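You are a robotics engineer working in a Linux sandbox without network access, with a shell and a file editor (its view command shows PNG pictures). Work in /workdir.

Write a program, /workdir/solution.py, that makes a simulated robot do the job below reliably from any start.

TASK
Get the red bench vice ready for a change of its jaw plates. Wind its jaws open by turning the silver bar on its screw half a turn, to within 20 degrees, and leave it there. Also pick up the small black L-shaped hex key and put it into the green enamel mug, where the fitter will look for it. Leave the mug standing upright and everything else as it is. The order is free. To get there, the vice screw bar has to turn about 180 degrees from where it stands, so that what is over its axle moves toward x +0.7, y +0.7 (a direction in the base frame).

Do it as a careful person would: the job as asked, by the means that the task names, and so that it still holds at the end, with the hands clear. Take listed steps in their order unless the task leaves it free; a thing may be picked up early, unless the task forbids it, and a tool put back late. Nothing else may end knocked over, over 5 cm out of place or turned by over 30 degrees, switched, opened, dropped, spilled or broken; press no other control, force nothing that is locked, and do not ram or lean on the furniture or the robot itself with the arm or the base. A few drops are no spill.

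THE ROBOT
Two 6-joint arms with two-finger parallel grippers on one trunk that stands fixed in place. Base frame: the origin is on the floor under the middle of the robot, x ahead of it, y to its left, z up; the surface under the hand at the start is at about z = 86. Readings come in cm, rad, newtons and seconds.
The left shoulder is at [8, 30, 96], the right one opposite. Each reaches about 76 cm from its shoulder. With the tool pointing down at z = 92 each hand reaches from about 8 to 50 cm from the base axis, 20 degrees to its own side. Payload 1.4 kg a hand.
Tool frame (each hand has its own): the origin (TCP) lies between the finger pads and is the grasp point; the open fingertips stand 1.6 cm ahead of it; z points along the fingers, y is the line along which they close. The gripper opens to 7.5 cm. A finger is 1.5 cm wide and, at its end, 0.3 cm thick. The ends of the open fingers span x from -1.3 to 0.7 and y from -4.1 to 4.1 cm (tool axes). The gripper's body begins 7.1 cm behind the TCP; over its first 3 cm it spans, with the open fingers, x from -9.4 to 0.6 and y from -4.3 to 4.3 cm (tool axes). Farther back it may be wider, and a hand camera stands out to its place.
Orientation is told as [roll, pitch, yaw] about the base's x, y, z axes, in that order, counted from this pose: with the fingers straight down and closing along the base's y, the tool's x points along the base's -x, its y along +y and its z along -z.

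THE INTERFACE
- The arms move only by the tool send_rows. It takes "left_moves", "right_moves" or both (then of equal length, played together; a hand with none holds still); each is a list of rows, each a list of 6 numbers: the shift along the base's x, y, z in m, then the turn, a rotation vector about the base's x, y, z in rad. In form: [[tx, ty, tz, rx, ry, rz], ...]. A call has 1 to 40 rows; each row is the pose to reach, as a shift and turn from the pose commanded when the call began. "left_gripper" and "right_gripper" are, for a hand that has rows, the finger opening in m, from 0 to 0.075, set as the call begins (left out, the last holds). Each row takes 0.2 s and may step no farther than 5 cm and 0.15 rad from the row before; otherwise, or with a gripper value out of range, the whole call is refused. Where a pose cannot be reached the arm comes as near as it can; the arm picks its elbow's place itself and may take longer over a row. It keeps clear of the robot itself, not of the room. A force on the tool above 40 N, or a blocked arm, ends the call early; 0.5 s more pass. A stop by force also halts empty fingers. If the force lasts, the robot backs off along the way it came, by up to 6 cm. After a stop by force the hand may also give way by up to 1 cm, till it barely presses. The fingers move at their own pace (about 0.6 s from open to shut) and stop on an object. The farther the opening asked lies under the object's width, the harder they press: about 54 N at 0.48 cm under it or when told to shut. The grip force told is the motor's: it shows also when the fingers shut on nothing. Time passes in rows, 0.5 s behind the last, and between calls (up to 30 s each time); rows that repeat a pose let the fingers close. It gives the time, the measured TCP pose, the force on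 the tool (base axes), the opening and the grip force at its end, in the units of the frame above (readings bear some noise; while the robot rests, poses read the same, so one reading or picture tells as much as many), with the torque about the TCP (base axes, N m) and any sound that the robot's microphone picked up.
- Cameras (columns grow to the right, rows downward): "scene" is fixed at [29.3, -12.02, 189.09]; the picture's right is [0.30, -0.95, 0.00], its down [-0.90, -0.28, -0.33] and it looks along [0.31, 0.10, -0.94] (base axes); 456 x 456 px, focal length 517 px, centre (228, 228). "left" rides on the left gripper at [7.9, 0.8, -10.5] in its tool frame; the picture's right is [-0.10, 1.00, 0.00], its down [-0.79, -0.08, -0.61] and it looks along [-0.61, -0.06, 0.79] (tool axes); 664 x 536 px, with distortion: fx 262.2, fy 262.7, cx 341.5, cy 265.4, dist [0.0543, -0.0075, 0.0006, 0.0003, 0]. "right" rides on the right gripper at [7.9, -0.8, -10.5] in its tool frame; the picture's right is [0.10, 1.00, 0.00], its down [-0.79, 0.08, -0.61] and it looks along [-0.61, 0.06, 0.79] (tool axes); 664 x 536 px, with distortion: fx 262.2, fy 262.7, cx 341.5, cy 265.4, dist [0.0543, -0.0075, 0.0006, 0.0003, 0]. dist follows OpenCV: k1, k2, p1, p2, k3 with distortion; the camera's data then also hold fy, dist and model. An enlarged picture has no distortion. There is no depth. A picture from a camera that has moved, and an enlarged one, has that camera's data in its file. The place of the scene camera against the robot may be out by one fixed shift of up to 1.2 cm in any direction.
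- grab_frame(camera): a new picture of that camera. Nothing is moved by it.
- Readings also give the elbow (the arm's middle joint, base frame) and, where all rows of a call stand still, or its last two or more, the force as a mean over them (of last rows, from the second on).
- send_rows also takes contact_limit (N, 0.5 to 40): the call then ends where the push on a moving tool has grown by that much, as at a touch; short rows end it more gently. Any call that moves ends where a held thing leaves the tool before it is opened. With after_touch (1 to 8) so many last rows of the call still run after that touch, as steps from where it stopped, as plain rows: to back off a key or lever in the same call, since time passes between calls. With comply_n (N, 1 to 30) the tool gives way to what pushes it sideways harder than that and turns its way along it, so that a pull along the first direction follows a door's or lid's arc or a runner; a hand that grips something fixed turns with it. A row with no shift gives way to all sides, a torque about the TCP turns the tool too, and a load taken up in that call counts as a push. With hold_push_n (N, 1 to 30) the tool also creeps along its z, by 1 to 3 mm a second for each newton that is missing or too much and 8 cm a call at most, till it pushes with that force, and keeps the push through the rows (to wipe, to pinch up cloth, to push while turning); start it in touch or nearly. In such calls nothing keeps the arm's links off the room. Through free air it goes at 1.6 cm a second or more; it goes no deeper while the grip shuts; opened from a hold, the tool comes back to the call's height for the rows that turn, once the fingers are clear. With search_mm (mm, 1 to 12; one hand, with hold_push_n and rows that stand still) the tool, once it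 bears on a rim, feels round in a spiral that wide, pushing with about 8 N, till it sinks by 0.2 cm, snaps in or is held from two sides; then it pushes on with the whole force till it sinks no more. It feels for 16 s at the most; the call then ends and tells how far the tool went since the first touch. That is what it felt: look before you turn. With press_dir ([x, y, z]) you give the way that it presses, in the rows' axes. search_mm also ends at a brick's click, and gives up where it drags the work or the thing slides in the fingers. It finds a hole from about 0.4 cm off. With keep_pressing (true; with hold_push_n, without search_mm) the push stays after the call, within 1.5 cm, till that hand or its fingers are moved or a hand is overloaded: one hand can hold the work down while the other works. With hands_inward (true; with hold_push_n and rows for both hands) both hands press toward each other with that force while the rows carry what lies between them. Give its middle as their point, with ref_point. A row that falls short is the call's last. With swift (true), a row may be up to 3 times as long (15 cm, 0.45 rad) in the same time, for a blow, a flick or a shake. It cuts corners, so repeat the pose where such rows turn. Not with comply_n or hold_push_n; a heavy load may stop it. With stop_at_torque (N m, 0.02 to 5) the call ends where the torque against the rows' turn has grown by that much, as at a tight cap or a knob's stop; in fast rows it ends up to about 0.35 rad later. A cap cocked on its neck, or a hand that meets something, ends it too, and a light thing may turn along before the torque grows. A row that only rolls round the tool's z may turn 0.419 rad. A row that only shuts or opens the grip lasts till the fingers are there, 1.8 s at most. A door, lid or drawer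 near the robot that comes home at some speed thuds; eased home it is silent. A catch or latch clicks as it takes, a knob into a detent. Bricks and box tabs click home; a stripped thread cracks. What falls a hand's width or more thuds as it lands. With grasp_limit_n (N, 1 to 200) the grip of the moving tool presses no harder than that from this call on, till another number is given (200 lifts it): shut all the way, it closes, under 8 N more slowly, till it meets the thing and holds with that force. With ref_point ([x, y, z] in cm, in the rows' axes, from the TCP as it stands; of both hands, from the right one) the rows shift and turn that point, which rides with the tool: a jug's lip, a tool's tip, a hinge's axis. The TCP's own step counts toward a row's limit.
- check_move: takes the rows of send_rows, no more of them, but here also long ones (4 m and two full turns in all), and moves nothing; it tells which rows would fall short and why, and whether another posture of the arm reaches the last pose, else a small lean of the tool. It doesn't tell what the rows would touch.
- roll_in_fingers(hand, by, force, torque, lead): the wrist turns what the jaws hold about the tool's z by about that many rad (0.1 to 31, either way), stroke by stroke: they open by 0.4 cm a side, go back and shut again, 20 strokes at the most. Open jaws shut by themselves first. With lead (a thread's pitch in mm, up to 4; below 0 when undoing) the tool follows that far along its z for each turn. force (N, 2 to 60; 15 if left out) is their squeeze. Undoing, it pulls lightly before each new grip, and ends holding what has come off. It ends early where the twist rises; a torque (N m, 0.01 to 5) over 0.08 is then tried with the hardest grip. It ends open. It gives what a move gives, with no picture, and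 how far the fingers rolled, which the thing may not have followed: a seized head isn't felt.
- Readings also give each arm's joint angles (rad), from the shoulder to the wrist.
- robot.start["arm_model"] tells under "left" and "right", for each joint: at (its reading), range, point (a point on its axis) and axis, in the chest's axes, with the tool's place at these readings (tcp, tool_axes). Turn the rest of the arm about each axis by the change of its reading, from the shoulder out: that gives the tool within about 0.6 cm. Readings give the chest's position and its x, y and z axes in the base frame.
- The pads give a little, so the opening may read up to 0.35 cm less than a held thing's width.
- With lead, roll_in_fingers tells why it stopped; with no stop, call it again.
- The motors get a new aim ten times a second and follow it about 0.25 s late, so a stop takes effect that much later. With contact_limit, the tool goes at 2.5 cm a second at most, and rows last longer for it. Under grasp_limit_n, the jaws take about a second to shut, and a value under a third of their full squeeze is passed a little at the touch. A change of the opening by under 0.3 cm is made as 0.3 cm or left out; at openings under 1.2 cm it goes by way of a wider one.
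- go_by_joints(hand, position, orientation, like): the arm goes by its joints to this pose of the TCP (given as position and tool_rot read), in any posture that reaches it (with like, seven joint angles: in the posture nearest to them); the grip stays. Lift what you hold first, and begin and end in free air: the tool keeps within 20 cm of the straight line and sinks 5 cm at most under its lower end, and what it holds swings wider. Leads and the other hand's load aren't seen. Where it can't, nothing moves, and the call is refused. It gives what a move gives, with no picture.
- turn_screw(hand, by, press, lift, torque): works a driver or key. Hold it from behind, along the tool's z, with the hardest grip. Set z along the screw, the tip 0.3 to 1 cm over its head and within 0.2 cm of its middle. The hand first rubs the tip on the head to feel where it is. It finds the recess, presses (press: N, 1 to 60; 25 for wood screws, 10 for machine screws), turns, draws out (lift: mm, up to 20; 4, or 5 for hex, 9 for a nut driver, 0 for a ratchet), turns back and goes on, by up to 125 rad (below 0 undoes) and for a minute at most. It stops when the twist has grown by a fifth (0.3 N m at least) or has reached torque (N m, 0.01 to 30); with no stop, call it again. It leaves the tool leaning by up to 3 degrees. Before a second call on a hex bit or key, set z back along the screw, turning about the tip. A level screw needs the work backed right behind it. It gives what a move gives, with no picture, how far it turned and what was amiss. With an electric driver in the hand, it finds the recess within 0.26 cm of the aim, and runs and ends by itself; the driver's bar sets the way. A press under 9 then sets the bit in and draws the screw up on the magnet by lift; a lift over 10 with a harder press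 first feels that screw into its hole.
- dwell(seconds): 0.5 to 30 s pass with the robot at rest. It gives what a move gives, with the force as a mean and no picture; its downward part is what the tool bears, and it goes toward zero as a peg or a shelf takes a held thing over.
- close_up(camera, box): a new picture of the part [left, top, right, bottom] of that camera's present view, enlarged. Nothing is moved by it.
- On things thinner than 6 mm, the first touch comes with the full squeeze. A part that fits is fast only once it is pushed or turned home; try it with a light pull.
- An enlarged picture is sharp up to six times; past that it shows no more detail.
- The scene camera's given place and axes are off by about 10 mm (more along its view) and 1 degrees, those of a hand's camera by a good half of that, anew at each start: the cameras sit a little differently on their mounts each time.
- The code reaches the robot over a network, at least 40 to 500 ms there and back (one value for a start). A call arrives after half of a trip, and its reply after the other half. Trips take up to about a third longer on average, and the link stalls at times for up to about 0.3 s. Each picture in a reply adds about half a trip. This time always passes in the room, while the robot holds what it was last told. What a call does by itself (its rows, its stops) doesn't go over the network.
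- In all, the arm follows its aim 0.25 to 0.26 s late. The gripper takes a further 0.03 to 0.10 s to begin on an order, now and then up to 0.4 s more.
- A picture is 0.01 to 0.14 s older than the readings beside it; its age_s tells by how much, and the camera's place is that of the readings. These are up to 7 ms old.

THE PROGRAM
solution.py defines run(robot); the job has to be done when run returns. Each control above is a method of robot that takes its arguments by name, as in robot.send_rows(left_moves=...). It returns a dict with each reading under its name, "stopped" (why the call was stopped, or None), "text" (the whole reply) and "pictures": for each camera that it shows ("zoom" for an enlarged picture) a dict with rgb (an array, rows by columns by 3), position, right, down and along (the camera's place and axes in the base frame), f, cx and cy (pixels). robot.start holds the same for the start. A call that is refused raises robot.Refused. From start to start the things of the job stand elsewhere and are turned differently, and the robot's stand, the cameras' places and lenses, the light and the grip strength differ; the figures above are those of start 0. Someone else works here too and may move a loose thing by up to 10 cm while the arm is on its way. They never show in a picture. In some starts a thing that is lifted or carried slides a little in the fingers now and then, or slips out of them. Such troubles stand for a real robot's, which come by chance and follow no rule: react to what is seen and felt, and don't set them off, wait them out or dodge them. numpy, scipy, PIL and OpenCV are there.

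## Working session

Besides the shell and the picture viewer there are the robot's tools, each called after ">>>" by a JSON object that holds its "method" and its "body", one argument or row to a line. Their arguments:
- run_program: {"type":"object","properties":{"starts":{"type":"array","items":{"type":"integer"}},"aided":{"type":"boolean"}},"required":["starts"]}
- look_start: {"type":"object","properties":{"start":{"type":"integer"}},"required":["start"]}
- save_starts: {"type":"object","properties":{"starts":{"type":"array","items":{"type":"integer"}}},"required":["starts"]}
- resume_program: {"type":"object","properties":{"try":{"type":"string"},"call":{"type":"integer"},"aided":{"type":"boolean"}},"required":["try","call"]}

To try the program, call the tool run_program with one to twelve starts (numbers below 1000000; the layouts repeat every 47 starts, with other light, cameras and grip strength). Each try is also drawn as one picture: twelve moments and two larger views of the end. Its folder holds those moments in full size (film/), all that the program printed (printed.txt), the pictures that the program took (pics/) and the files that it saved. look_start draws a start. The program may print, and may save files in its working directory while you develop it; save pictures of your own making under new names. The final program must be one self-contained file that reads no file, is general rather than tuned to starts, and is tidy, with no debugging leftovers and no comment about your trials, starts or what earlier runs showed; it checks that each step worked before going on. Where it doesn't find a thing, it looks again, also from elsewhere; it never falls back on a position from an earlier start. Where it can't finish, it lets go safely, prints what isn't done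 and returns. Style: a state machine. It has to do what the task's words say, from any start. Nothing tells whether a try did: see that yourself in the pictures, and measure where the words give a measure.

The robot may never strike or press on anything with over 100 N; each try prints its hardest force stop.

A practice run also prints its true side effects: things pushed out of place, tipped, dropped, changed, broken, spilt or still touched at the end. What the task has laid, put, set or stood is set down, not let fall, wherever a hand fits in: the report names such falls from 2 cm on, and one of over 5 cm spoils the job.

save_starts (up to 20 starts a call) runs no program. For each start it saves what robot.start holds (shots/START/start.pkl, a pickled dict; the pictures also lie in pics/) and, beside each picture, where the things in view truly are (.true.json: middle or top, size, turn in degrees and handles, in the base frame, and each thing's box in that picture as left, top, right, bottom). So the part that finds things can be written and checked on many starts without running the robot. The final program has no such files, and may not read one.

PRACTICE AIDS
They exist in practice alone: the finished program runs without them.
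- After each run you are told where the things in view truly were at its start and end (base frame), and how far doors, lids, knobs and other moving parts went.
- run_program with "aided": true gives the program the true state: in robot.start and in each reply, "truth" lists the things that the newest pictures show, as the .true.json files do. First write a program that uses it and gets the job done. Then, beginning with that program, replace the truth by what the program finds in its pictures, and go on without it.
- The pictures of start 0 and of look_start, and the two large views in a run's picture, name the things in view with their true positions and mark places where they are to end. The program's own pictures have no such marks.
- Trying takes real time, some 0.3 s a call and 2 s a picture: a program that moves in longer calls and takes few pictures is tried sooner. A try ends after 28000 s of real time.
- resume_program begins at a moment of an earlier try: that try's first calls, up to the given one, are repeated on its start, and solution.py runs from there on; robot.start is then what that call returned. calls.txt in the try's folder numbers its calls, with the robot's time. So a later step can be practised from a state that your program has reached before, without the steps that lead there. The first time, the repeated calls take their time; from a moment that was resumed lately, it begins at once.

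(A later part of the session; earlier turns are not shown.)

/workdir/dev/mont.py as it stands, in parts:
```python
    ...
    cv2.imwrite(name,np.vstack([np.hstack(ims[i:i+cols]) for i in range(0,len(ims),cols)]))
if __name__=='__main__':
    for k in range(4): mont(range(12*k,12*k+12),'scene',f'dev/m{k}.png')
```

View /workdir/dev/m0.png

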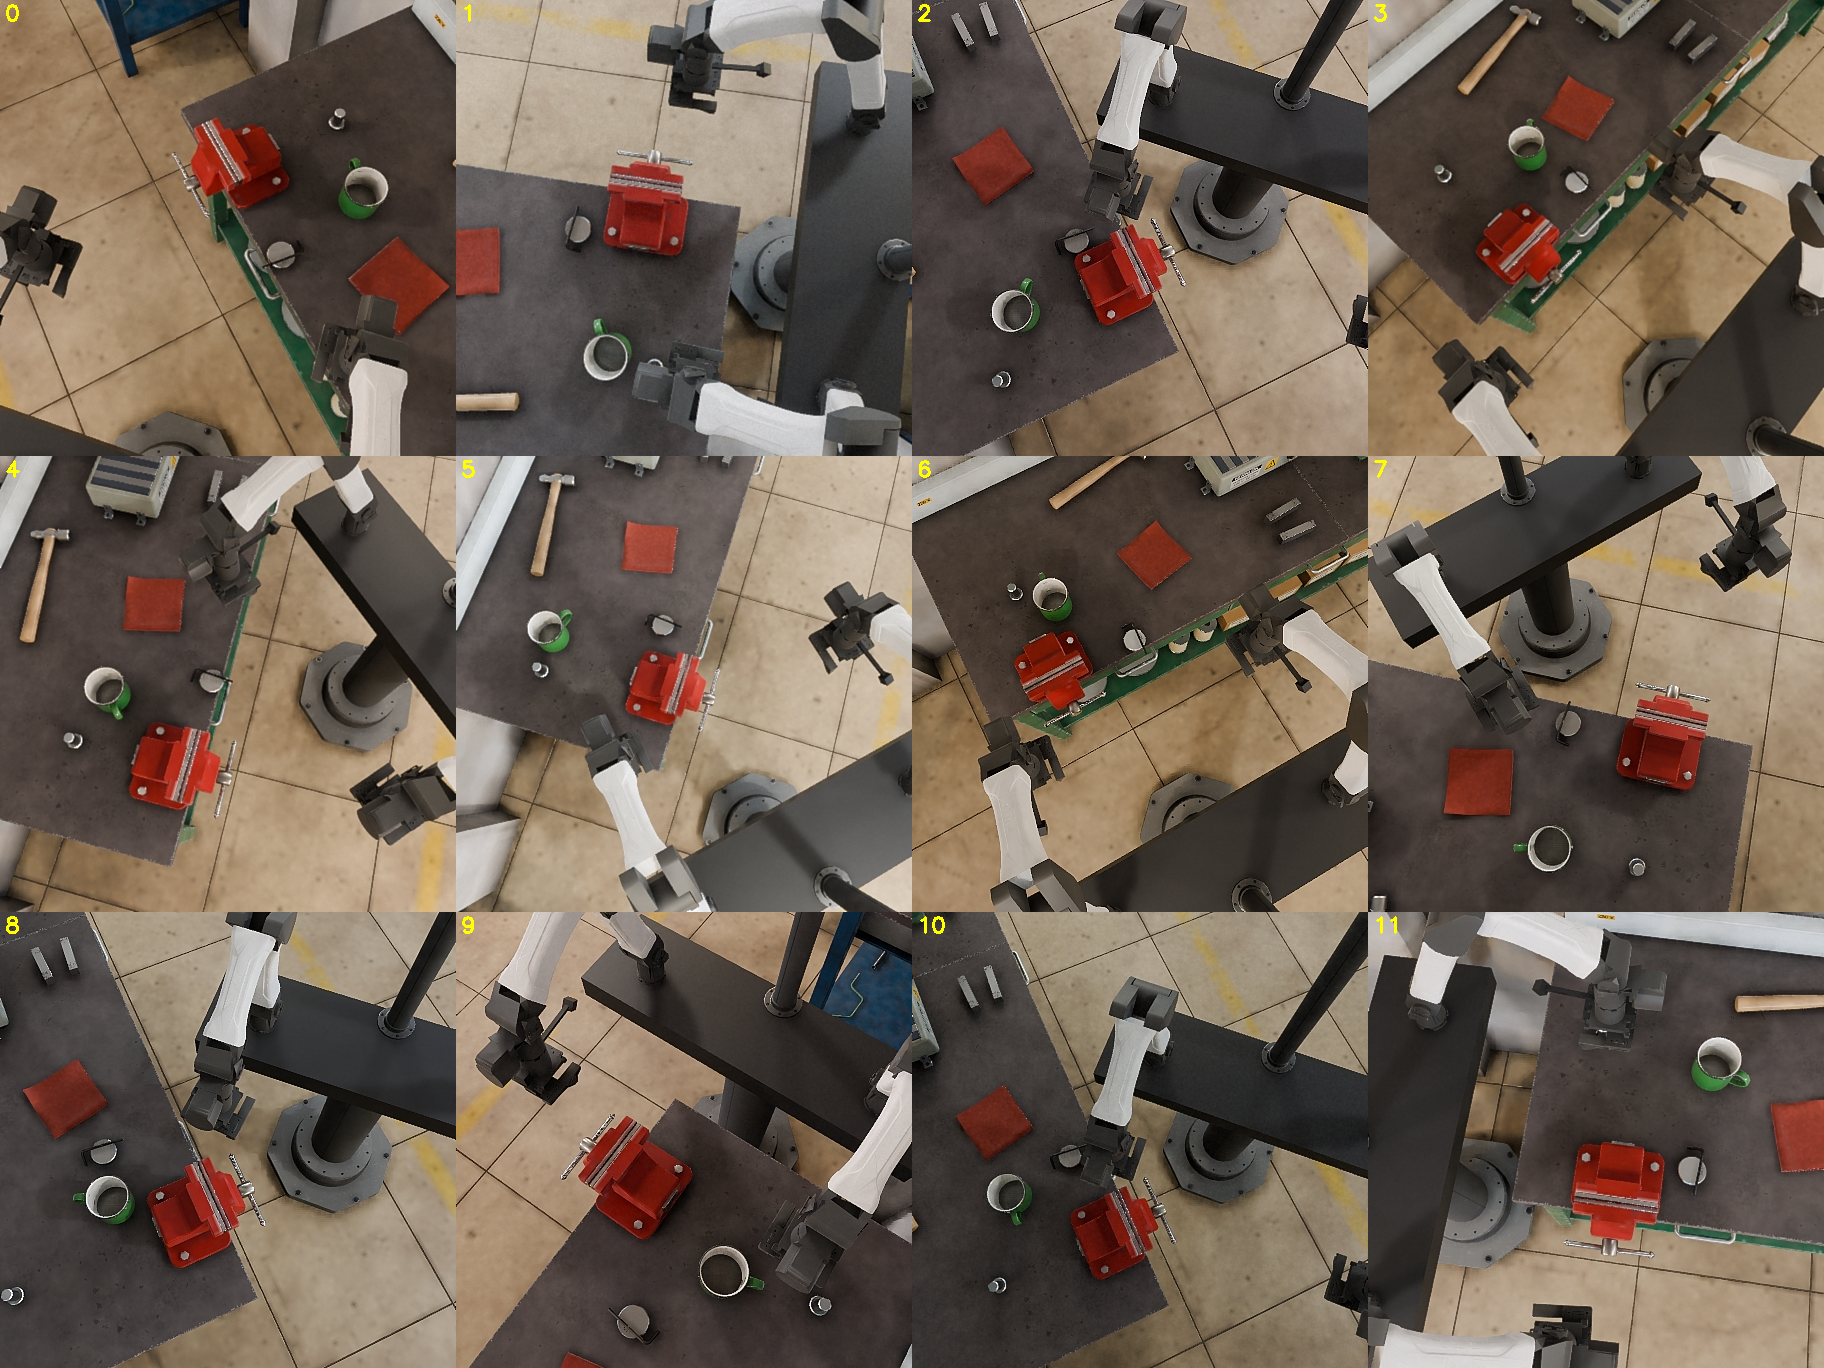

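View /workdir/dev/m1.png

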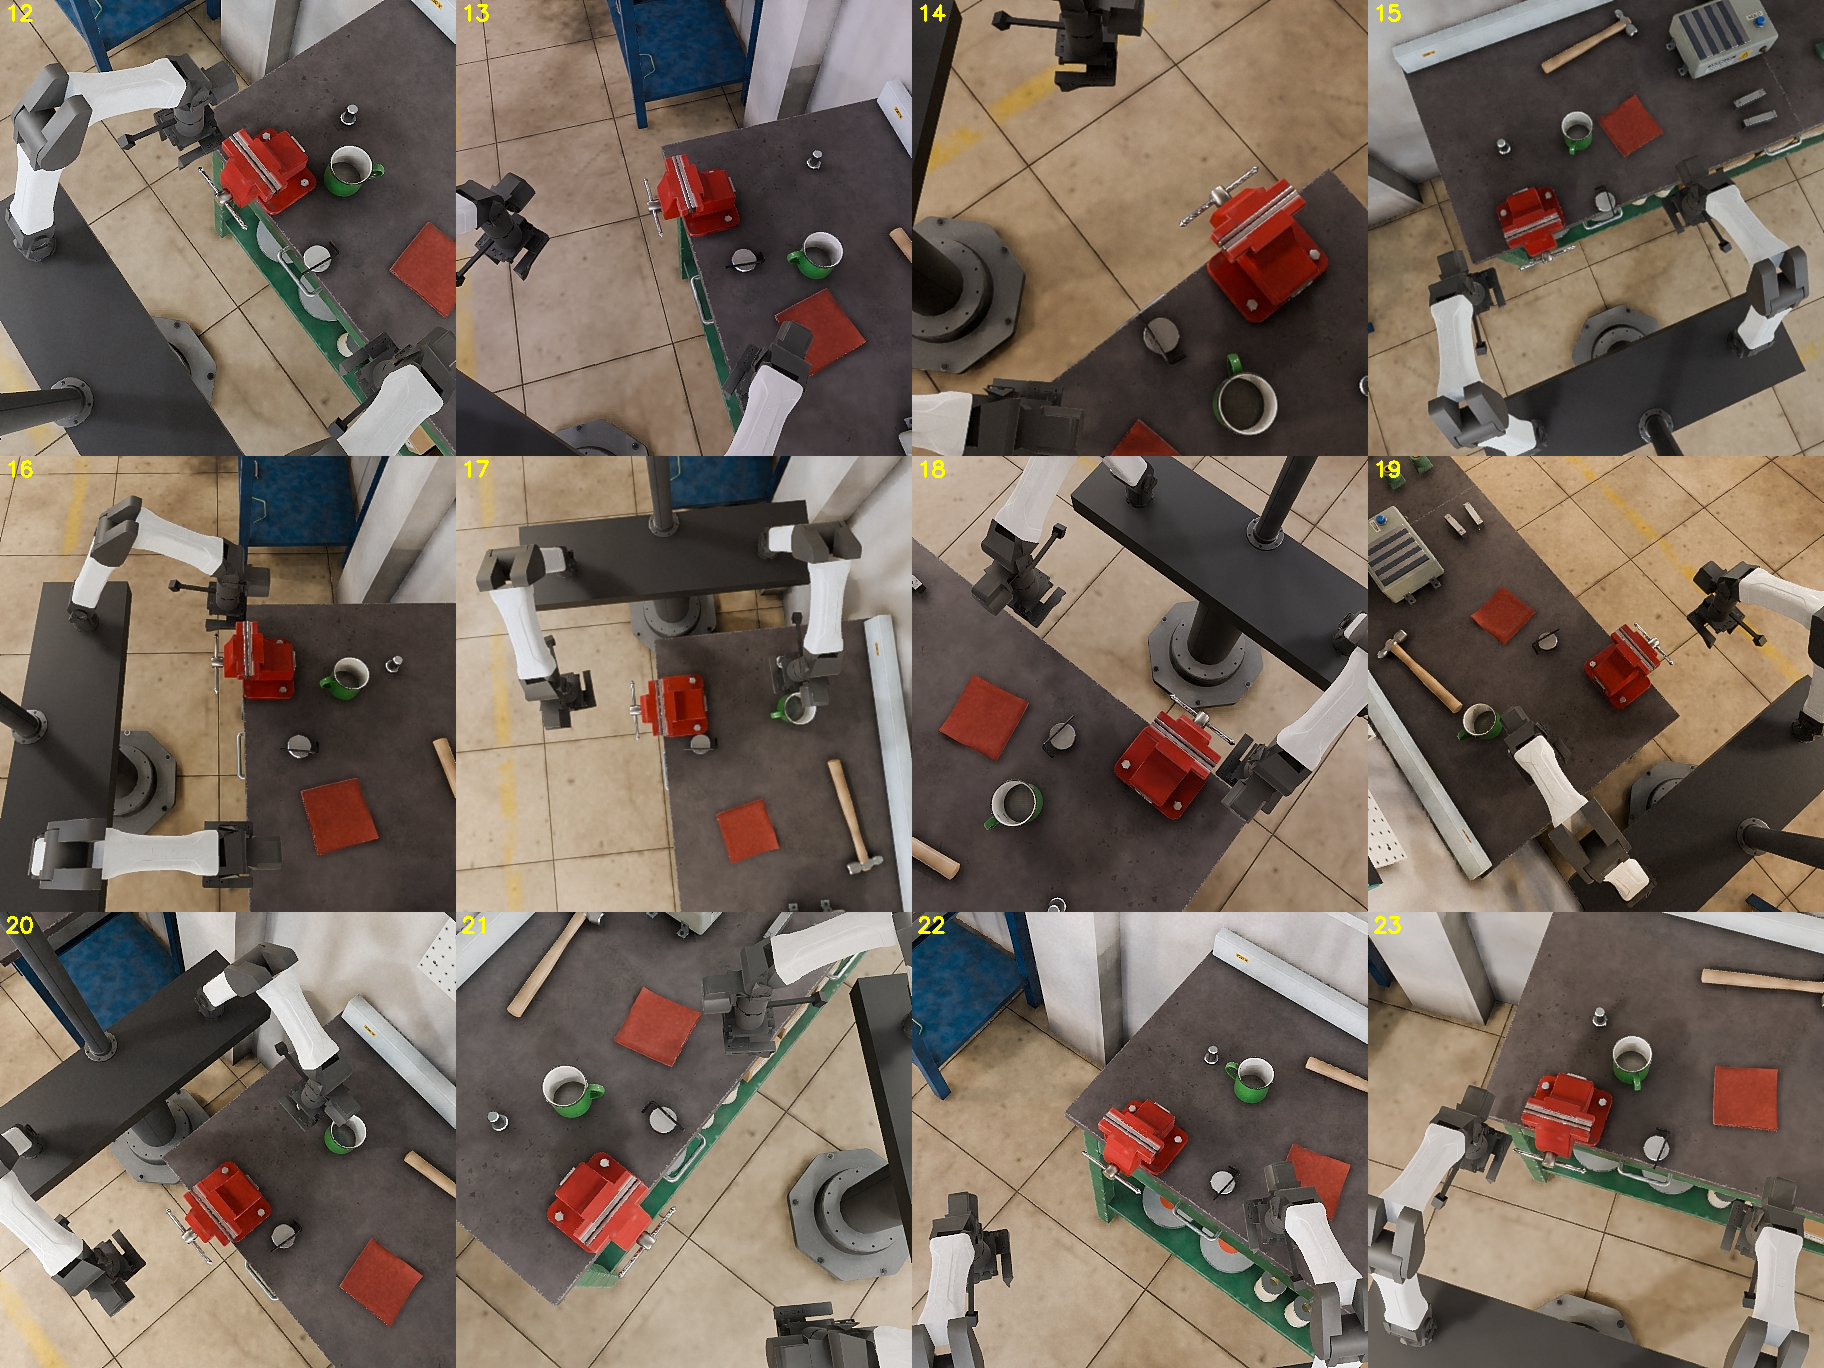

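View /workdir/dev/m2.png

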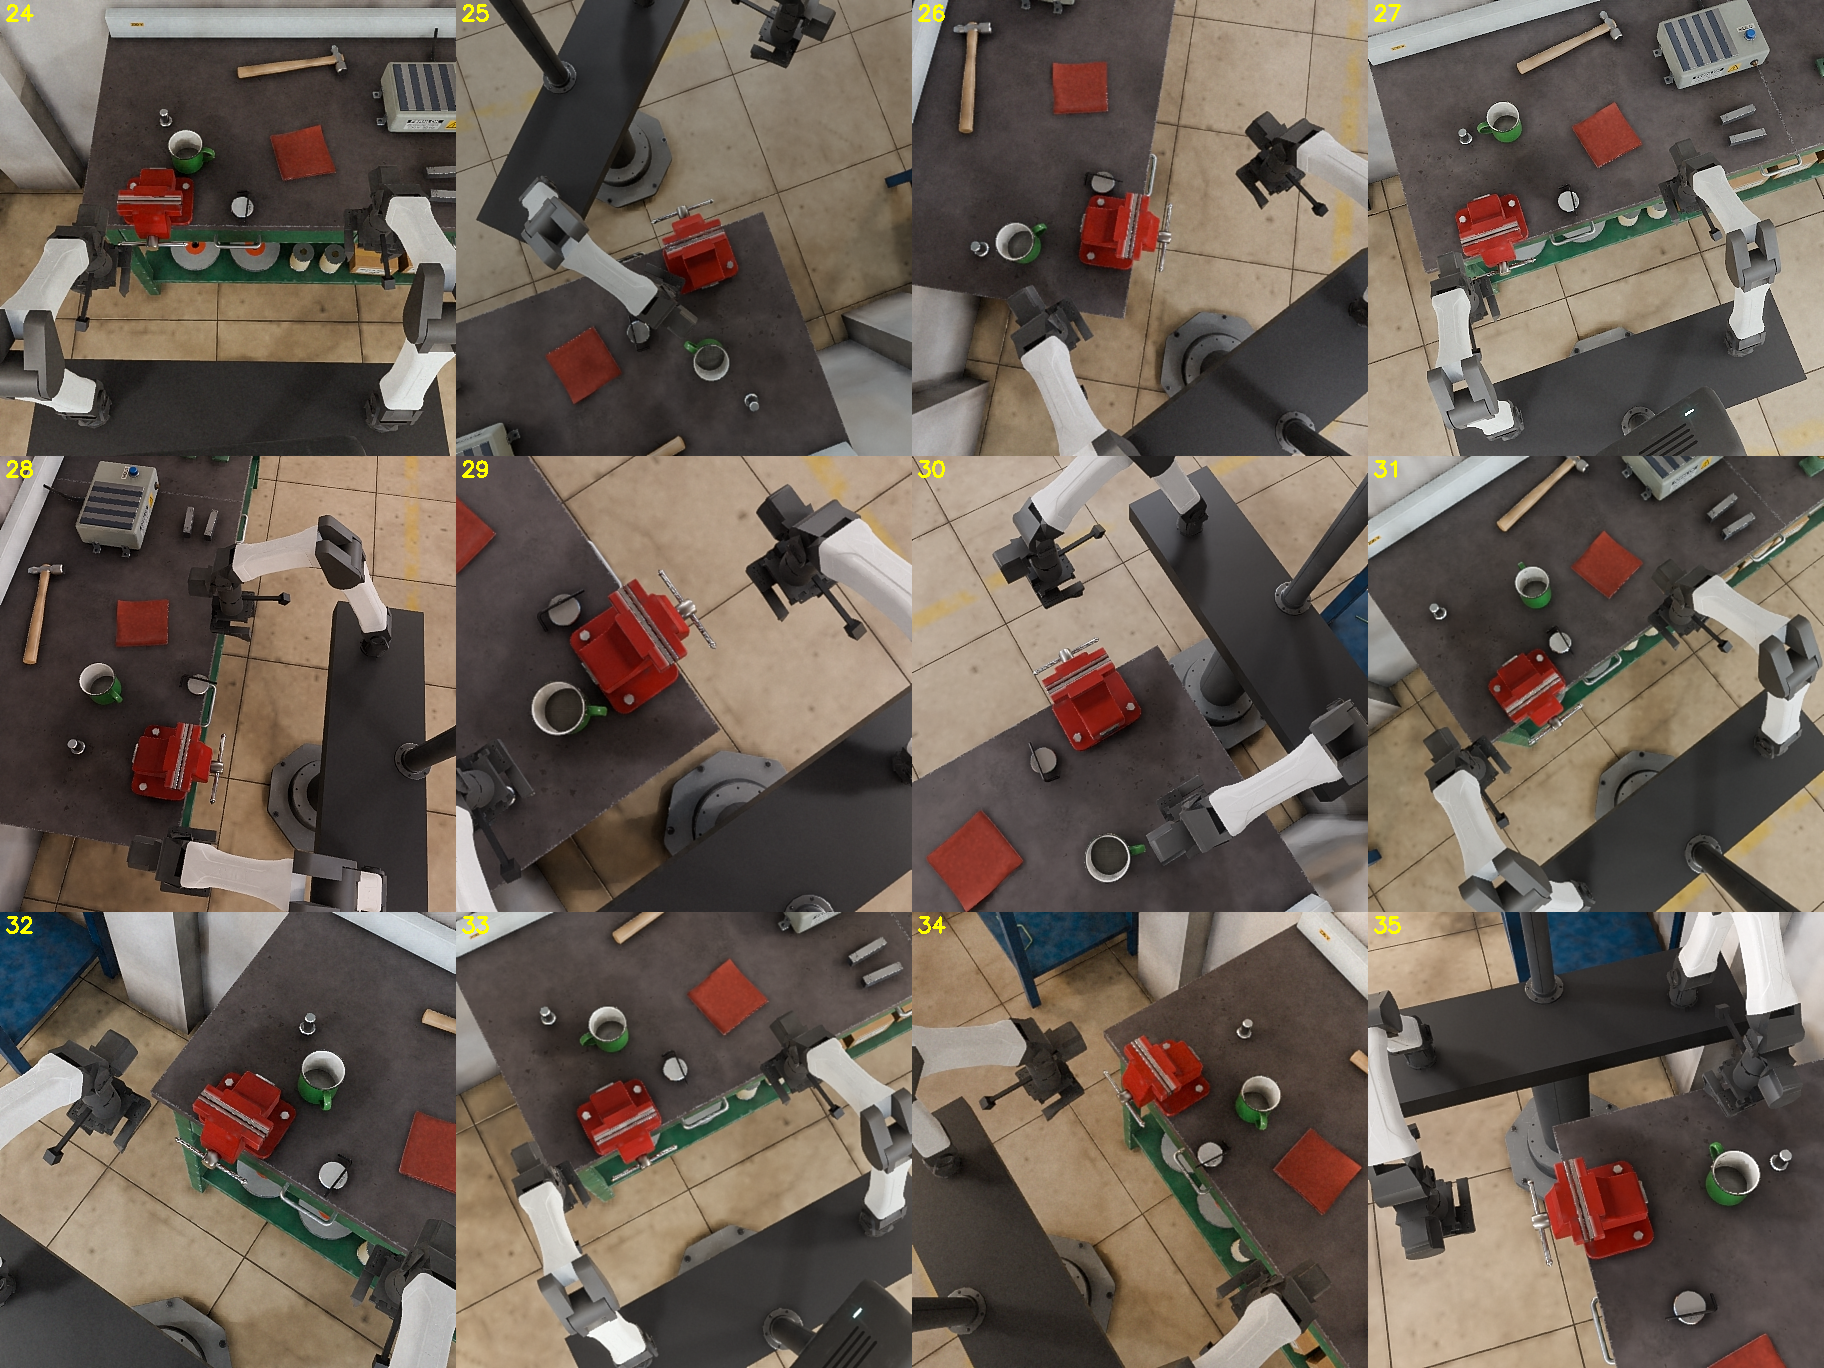

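View /workdir/dev/m3.png

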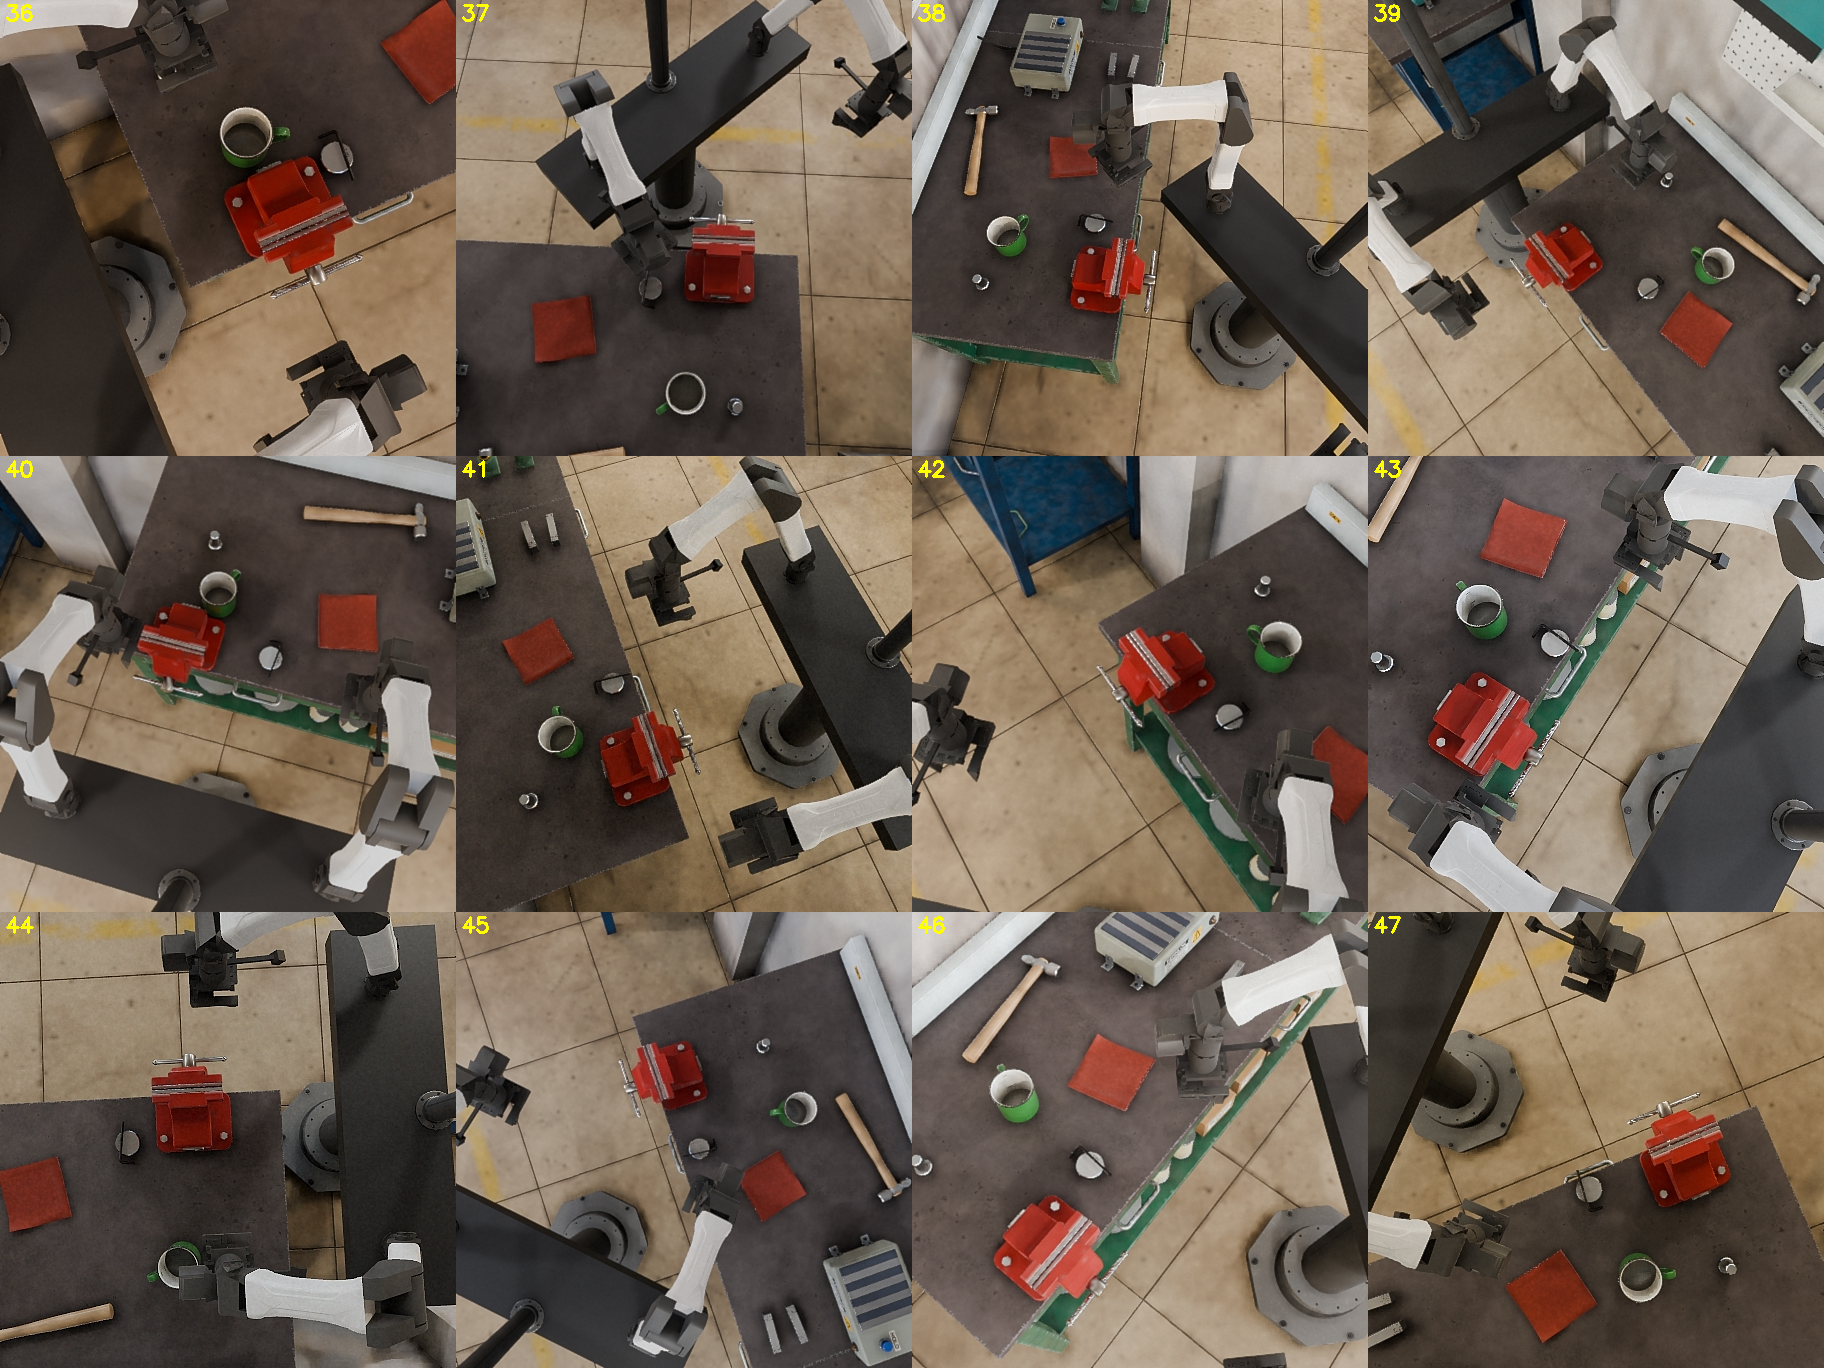

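```bash
cd /workdir; cat > solution.py <<'E'
import numpy as np, pickle
def run(robot):
    T={t['name']:t for t in robot.start['truth']} if isinstance(robot.start['truth'],list) else robot.start['truth']
    print(robot.start['truth'])
    p=robot.start['pictures']['scene']
    def proj(P):
        d=np.array(P)-p['position']
        return np.array([d@p['right'],d@p['down']])/(d@p['along'])*p['f']+[p['cx'],p['cy']]
    for n,h in (('vice jaw',70),('vice screw bar',45),('hex key',38),('enamel mug',45)):
        c=proj(T[n]['centre'])
        r=robot.close_up(camera='scene',box=[int(c[0]-h),int(c[1]-h),int(c[0]+h),int(c[1]+h)])
        z=r['pictures']['zoom']
        print(n,{k:(v.shape if k=='rgb' else v) for k,v in z.items()})
        print(r.keys()); print(r['text'])
    r=robot.check_move(left_moves=[[0,0,.1,0,0,0],[.6,0,.1,0,0,0]])
    print(r)
    r=robot.send_rows(left_moves=[[0,0,.04*i,0,0,0] for i in (1,2,3,4)],right_moves=[[0,0,.04*i,0,0,0] for i in (1,2,3,4)],left_gripper=0.0,right_gripper=0.03)
    print({k:v for k,v in r.items() if k not in('pictures','truth')}, r['pictures'].keys())
    r=robot.grab_frame(camera='left')
    print({k:v for k,v in r.items() if k not in('pictures','truth')}, r['pictures'].keys())
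    r=robot.close_up(camera='left',box=[200,150,480,400])
    print({k:(v.shape if k=='rgb' else v) for k,v in r['pictures']['zoom'].items()})
    r=robot.grab_frame(camera='right')
    print([a for a in dir(robot) if not a.startswith('_')])
E
```

```text
(no output)
```

>>> {"method": "run_program", "body": {
  "starts": [12],
  "aided": true
}}

```text
start 12: the program ran to its end; ended at 3 s after 9 calls; force stops 0; side effects: none; picture: runs/005_start12/film.png
truly, at the start (base frame, cm): vice screw bar middle [42.0, 15.0, 90.6], turned to 0.0 degrees (shut 0.0, open 200.0); hex key middle [50.6, -5.9, 87.0], turned -6.0 degrees; mug top [66.4, 4.6, 86.4], turned -38.0 degrees; vice jaw middle [49.5, 15.0, 93.0], slid to 0.0 (shut 0.0, open 8.0); hardness sample middle [50.6, -6.0, 86.7], turned 0.0 degrees; shop rag middle [69.5, -22.0, 86.3], its own corners [[64.0, -30.4, 86.1], [64.6, -30.4, 86.3], [64.6, -30.1, 86.4], [64.1, -29.7, 86.6]], 27% lying open; swarf-coated parallel middle [56.5, -58.0, 87.2], turned -94.0 degrees; swarf-coated parallel middle [63.5, -58.0, 87.2], turned -86.0 degrees; enamel mug middle [67.6, 3.7, 90.0], turned -38.0 degrees; hardened punch middle [76.6, 15.0, 88.5], turned 0.0 degrees; drills drawer middle [66.8, -5.0, 73.1], slid to 0.0 (shut 0.0, open 41.6)
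truly, at the end (base frame, cm): vice screw bar middle [42.0, 15.0, 90.6], turned to 0.0 degrees (shut 0.0, open 200.0); hex key middle [50.6, -5.9, 87.0], turned -6.0 degrees; mug top [66.4, 4.6, 86.4], turned -38.0 degrees; vice jaw middle [49.5, 15.0, 93.0], slid to 0.0 (shut 0.0, open 8.0); hardness sample middle [50.6, -6.0, 86.7], turned 0.0 degrees; shop rag middle [69.5, -22.0, 86.3], its own corners [[64.0, -30.4, 86.1], [64.6, -30.4, 86.3], [64.6, -30.1, 86.4], [64.1, -29.7, 86.6]], 27% lying open; swarf-coated parallel middle [56.5, -58.0, 87.2], turned -94.0 degrees; swarf-coated parallel middle [63.5, -58.0, 87.2], turned -86.0 degrees; enamel mug middle [67.6, 3.7, 90.0], turned -38.0 degrees; hardened punch middle [76.6, 15.0, 88.5], turned 0.0 degrees
truly, parts that move: vice screw bar turns from 0 (shut) to 200 (open) degrees: 0 at the start, 0 to 0 on the way, 0 at the end; vice jaw slides from 0 (shut) to 80 (open) mm: 0 at the start, 0 to 0 on the way, 0 at the end; drills drawer slides from 0 (shut) to 416 (open) mm: 0 at the start, 0 to 0 on the way, 0 at the end
\nleft_grasp_force: 36.8\nleft_joint angles: [-0.003, 0.442, 0.0, 1.166, 1.525, 1.576, -0.002]\nleft_elbow: [19.3, 30.1, 119.88]\nleft hand out of reach, approached as far as the arm can: row 4 (row 4: joint 4 at its end (1 is at the shoulder); short by 3.4 cm and 0.0 rad)\nright_position: [39.67, -30.07, 100.93]\nright_tool_rot: [0.007, -0.007, 0.0]\nright_force: [-6.3, 0.5, -3.5]\nright_torque: [-0.02, -0.05, -0.03]\nright_grip_width: 2.98\nright_grasp_force: 0.1\nright_joint angles: [-0.005, 0.438, 0.0, 1.168, 1.527, 1.564, -0.005]\nright_elbow: [19.2, -30.11, 119.89]\nright hand out of reach, approached as far as the arm can: row 4 (row 4: joint 4 at its end (1 is at the shoulder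); short by 3.3 cm and 0.0 rad)\nleft joints allow a turn about the tool's z of: [2.094, -2.094]\nright joints allow a turn about the tool's z of: [2.094, -2.094]\nchest position: [-0.01, -0.01, 95.99]\nchest axes: [[1.0, 0.0, 0.0], [0.0, 1.0, 0.0], [0.0, 0.0, 1.0]]", 't': 2.5, 'left_position': [39.77, 30.24, 100.87], 'left_tool_rot': [0.005, -0.007, 0.002], 'left_force': [-2.9, -0.1, -2.5], 'left_torque': [-0.01, -0.07, -0.03], 'left_grip_width': 0.0, 'left_grasp_force': 36.8, 'left_joint angles': [-0.003, 0.442, 0.0, 1.166, 1.525, 1.576, -0.002], 'left_elbow': [19.3, 30.1, 119.88], 'left hand out of reach, approached as far as the arm can': 'row 4 (row 4: joint 4 at its end (1 is at the shoulder); short by 3.4 cm and 0.0 rad)', 'right_position': [39.67, -30.07, 100.93], 'right_tool_rot': [0.007, -0.007, 0.0], 'right_force': [-6.3, 0.5, -3.5], 'right_torque': [-0.02, -0.05, -0.03], 'right_grip_width': 2.98, 'right_grasp_force': 0.1, 'right_joint angles': [-0.005, 0.438, 0.0, 1.168, 1.527, 1.564, -0.005], 'right_elbow': [19.2, -30.11, 119.89], 'right hand out of reach, approached as far as the arm can': 'row 4 (row 4: joint 4 at its end (1 is at the shoulder); short by 3.3 cm and 0.0 rad)', "left joints allow a turn about the tool's z of": [2.094, -2.094], "right joints allow a turn about the tool's z of": [2.094, -2.094], 'chest position': [-0.01, -0.01, 95.99], 'chest axes': [[1.0, 0.0, 0.0], [0.0, 1.0, 0.0], [0.0, 0.0, 1.0]]} dict_keys([])
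{'stopped': None, 'text': 'taken', 'taken': ''} dict_keys(['left'])
{'position': array([ 31.74,  30.91, 111.26]), 'right': array([0.0949, 0.9954, 0.0075]), 'down': array([ 0.7828, -0.0792,  0.6172]), 'along': array([ 0.615 , -0.0528, -0.7868]), 'f': 570.4, 'cx': 335.2, 'cy': 248.1, 'age_s': 0.04, 'rgb': (536, 664, 3)}
['Refused', 'start']
```

```bash
cd /workdir/runs/005_start12; ls . pics film; cat calls.txt; cut -c1-900 printed.txt | head -40
```

```text
.:
calls.txt
film
film.png
pics
printed.txt
solution.py

film:
00_0s.png
01_0s.png
02_0s.png
03_0s.png
04_0s.png
05_0s.png
06_3s.png
07_3s.png
08_3s.png
09_3s.png
10_3s.png
11_3s.png

pics:
000_left.json
000_left.png
000_right.json
000_right.png
000_scene.json
000_scene.png
001_zoom.json
001_zoom.png
002_zoom.json
002_zoom.png
003_zoom.json
003_zoom.png
004_zoom.json
004_zoom.png
007_left.json
007_left.png
008_zoom.json
008_zoom.png
009_right.json
009_right.png
1 0.1 s close_up
2 0.3 s close_up
3 0.6 s close_up
4 0.8 s close_up
5 1.1 s check_move
6 2.5 s send_rows
7 2.7 s grab_frame
8 2.9 s close_up
9 3.1 s grab_frame
[{'name': 'vice screw bar', 'centre': [42.0, 15.0, 90.6], 'handles': [[41.8, 15.0, 90.6]], 'moves': 'turns', 'axis': [-1.0, 0.0, 0.0], 'pivot': [43.6, 15.0, 90.6], 'now': 0.0, 'shut_open': [0.0, 200.0]}, {'name': 'hex key', 'centre': [50.6, -5.9, 87.0], 'size': [9.5, 3.6, 0.5], 'yaw': -6.0, 'tilt': 27, 'foot_top_z': [85.9, 88.1], 'handles': [[49.5, -7.1, 87.7]]}, {'name': 'mug', 'top': [66.4, 4.6, 86.4], 'size': [5.7, 5.7], 'yaw': -38.0}, {'name': 'vice jaw', 'centre': [49.5, 15.0, 93.0], 'moves': 'slides', 'axis': [-1.0, 0.0, 0.0], 'now': 0.0, 'shut_open': [0.0, 8.0]}, {'name': 'hardness sample', 'centre': [50.6, -6.0, 86.7], 'size': [5.6, 5.6, 1.4], 'yaw': 0.0, 'tilt': 0, 'foot_top_z': [86.0, 87.4]},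 {'name': 'shop rag', 'centre': [69.5, -22.0, 86.3], 'corners': [[75.0, -13.6, 86.2], [61.3, -16.6, 86.1], [64.0, -30.4, 86.1], [77.7, -27.3, 86.1]], 'top_z': 87.7, 'own_corners': [[64.0, -
vice jaw {'position': array([ 21.76, -14.07, 185.65]), 'right': array([ 0.8131, -0.5821,  0.    ]), 'down': array([-0.5589, -0.7807, -0.2795]), 'along': array([ 0.1627,  0.2273, -0.9601]), 'f': 1606.2, 'cx': 140.1, 'cy': 426.7, 'age_s': 0.046, 'rgb': (456, 456, 3)}
dict_keys(['stopped', 'text', '3.26 times; it has an f, cx and cy of its own', 'truth', 'pictures'])
3.26 times; it has an f, cx and cy of its own
vice screw bar {'position': array([ 21.76, -14.07, 185.65]), 'right': array([ 0.8131, -0.5821,  0.    ]), 'down': array([-0.5589, -0.7807, -0.2795]), 'along': array([ 0.1627,  0.2273, -0.9601]), 'f': 2498.6, 'cx': 243.2, 'cy': 415.5, 'age_s': 0.042, 'rgb': (456, 456, 3)}
dict_keys(['stopped', 'text', '5.07 times; it has an f, cx and cy of its own', 'truth', 'pictures'])
5.07 times; it has an f, cx and cy of its own
hex key {'position': array([ 21.76, -14.07, 185.65]), 'right': array([ 0.8131, -0.5821,  0.    ]), 'down': array([-0.5589, -0.7807, -0.2795]), 'along': array([ 0.1627,  0.2273, -0.9601]), 'f': 2958.8, 'cx': -318.0, 'cy': 84.0, 'age_s': 0.025, 'rgb': (456, 456, 3)}
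dict_keys(['stopped', 'text', '6.00 times; it has an f, cx and cy of its own', 'truth', 'pictures'])
6.00 times; it has an f, cx and cy of its own
enamel mug {'position': array([ 21.76, -14.07, 185.65]), 'right': array([ 0.8131, -0.5821,  0.    ]), 'down': array([-0.5589, -0.7807, -0.2795]), 'along': array([ 0.1627,  0.2273, -0.9601]), 'f': 2498.6, 'cx': -420.5, 'cy': 537.1, 'age_s': 0.031, 'rgb': (456, 456, 3)}
dict_keys(['stopped', 'text', '5.07 times; it has an f, cx and cy of its own', 'truth', 'pictures'])
5.07 times; it has an f, cx and cy of its own
{'stopped': None, 'text': 'left hand would fall short: row 2 (row 2: joint 4 at its end (1 is at the shoulder); short by 55.7 cm and 0.0 rad; no clear posture reaches the last pose from here)', 'left hand would fall short': 'row 2 (row 2: joint 4 at its end (1 is at the shoulder); short by 55.7 cm and 0.0 rad; no clear posture reaches the last pose from here)', 'truth': [{'name': 'vice screw bar', 'centre': [42.0, 15.0, 90.6], 'handles': [[41.8, 15.0, 90.6]], 'moves': 'turns', 'axis': [-1.0, 0.0, 0.0], 'pivot': [43.6, 15.0, 90.6], 'now': 0.0, 'shut_open': [0.0, 200.0]}, {'name': 'hex key', 'centre': [50.6, -5.9, 87.0], 'size': [9.5, 3.6, 0.5], 'yaw': -6.0, 'tilt': 27, 'foot_top_z': [85.9, 88.1], 'handles': [[49.5, -7.1, 87.7]]}, {'name': 'mug', 'top': [66.4, 4.6, 86.4], 'size': [5.7, 5.7], 'yaw': -38.0}, {'name': 'vice jaw', 'centre': [49.5, 15.0, 93.0], 'moves': 'slides', 'axis': [-1.0,
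{'stopped': None, 'text': "t: 2.5\nleft_position: [39.77, 30.24, 100.87]\nleft_tool_rot: [0.005, -0.007, 0.002]\nleft_force: [-2.9, -0.1, -2.5]\nleft_torque: [-0.01, -0.07, -0.03]\nleft_grip_width: 0.0\nleft_grasp_force: 36.8\nleft_joint angles: [-0.003, 0.442, 0.0, 1.166, 1.525, 1.576, -0.002]\nleft_elbow: [19.3, 30.1, 119.88]\nleft hand out of reach, approached as far as the arm can: row 4 (row 4: joint 4 at its end (1 is at the shoulder); short by 3.4 cm and 0.0 rad)\nright_position: [39.67, -30.07, 100.93]\nright_tool_rot: [0.007, -0.007, 0.0]\nright_force: [-6.3, 0.5, -3.5]\nright_torque: [-0.02, -0.05, -0.03]\nright_grip_width: 2.98\nright_grasp_force: 0.1\nright_joint angles: [-0.005, 0.438, 0.0, 1.168, 1.527, 1.564, -0.005]\nright_elbow: [19.2, -30.11, 119.89]\nright hand out of reach, approached as far as the arm can: row 4 (row 4: joint 4 at its end (1 is at the shoulder); shor
{'stopped': None, 'text': 'taken', 'taken': ''} dict_keys(['left'])
{'position': array([ 31.74,  30.91, 111.26]), 'right': array([0.0949, 0.9954, 0.0075]), 'down': array([ 0.7828, -0.0792,  0.6172]), 'along': array([ 0.615 , -0.0528, -0.7868]), 'f': 570.4, 'cx': 335.2, 'cy': 248.1, 'age_s': 0.04, 'rgb': (536, 664, 3)}
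['Refused', 'start']
```

```bash
cd /workdir; cat > dev/tile.py <<'E'
import sys,cv2,numpy as np
def tile(files,out,cols,H=None):
    ims=[cv2.imread(f) if isinstance(f,str) else f for f in files]
    if H: ims=[cv2.resize(i,(int(i.shape[1]*H/i.shape[0]),H),interpolation=cv2.INTER_AREA if H<i.shape[0] else cv2.INTER_CUBIC) for i in ims]
    h=max(i.shape[0] for i in ims); w=max(i.shape[1] for i in ims)
    ims=[cv2.copyMakeBorder(i,0,h-i.shape[0],0,w-i.shape[1],0) for i in ims]
    for i,f in zip(ims,files):
        if isinstance(f,str): cv2.putText(i,f.split('/')[-1][:-4],(4,14),0,0.45,(0,255,255),1)
    while len(ims)%cols: ims.append(ims[0]*0)
    cv2.imwrite(out,np.vstack([np.hstack(ims[i:i+cols]) for i in range(0,len(ims),cols)]))
if __name__=='__main__':
    tile(sys.argv[4:],sys.argv[1],int(sys.argv[2]),int(sys.argv[3]) or None)
E
R=runs/005_start12/pics; python3 dev/tile.py dev/t.png 3 0 $R/001_zoom.png $R/002_zoom.png $R/003_zoom.png $R/004_zoom.png $R/008_zoom.png $R/009_right.png
```

```text
(no output)
```

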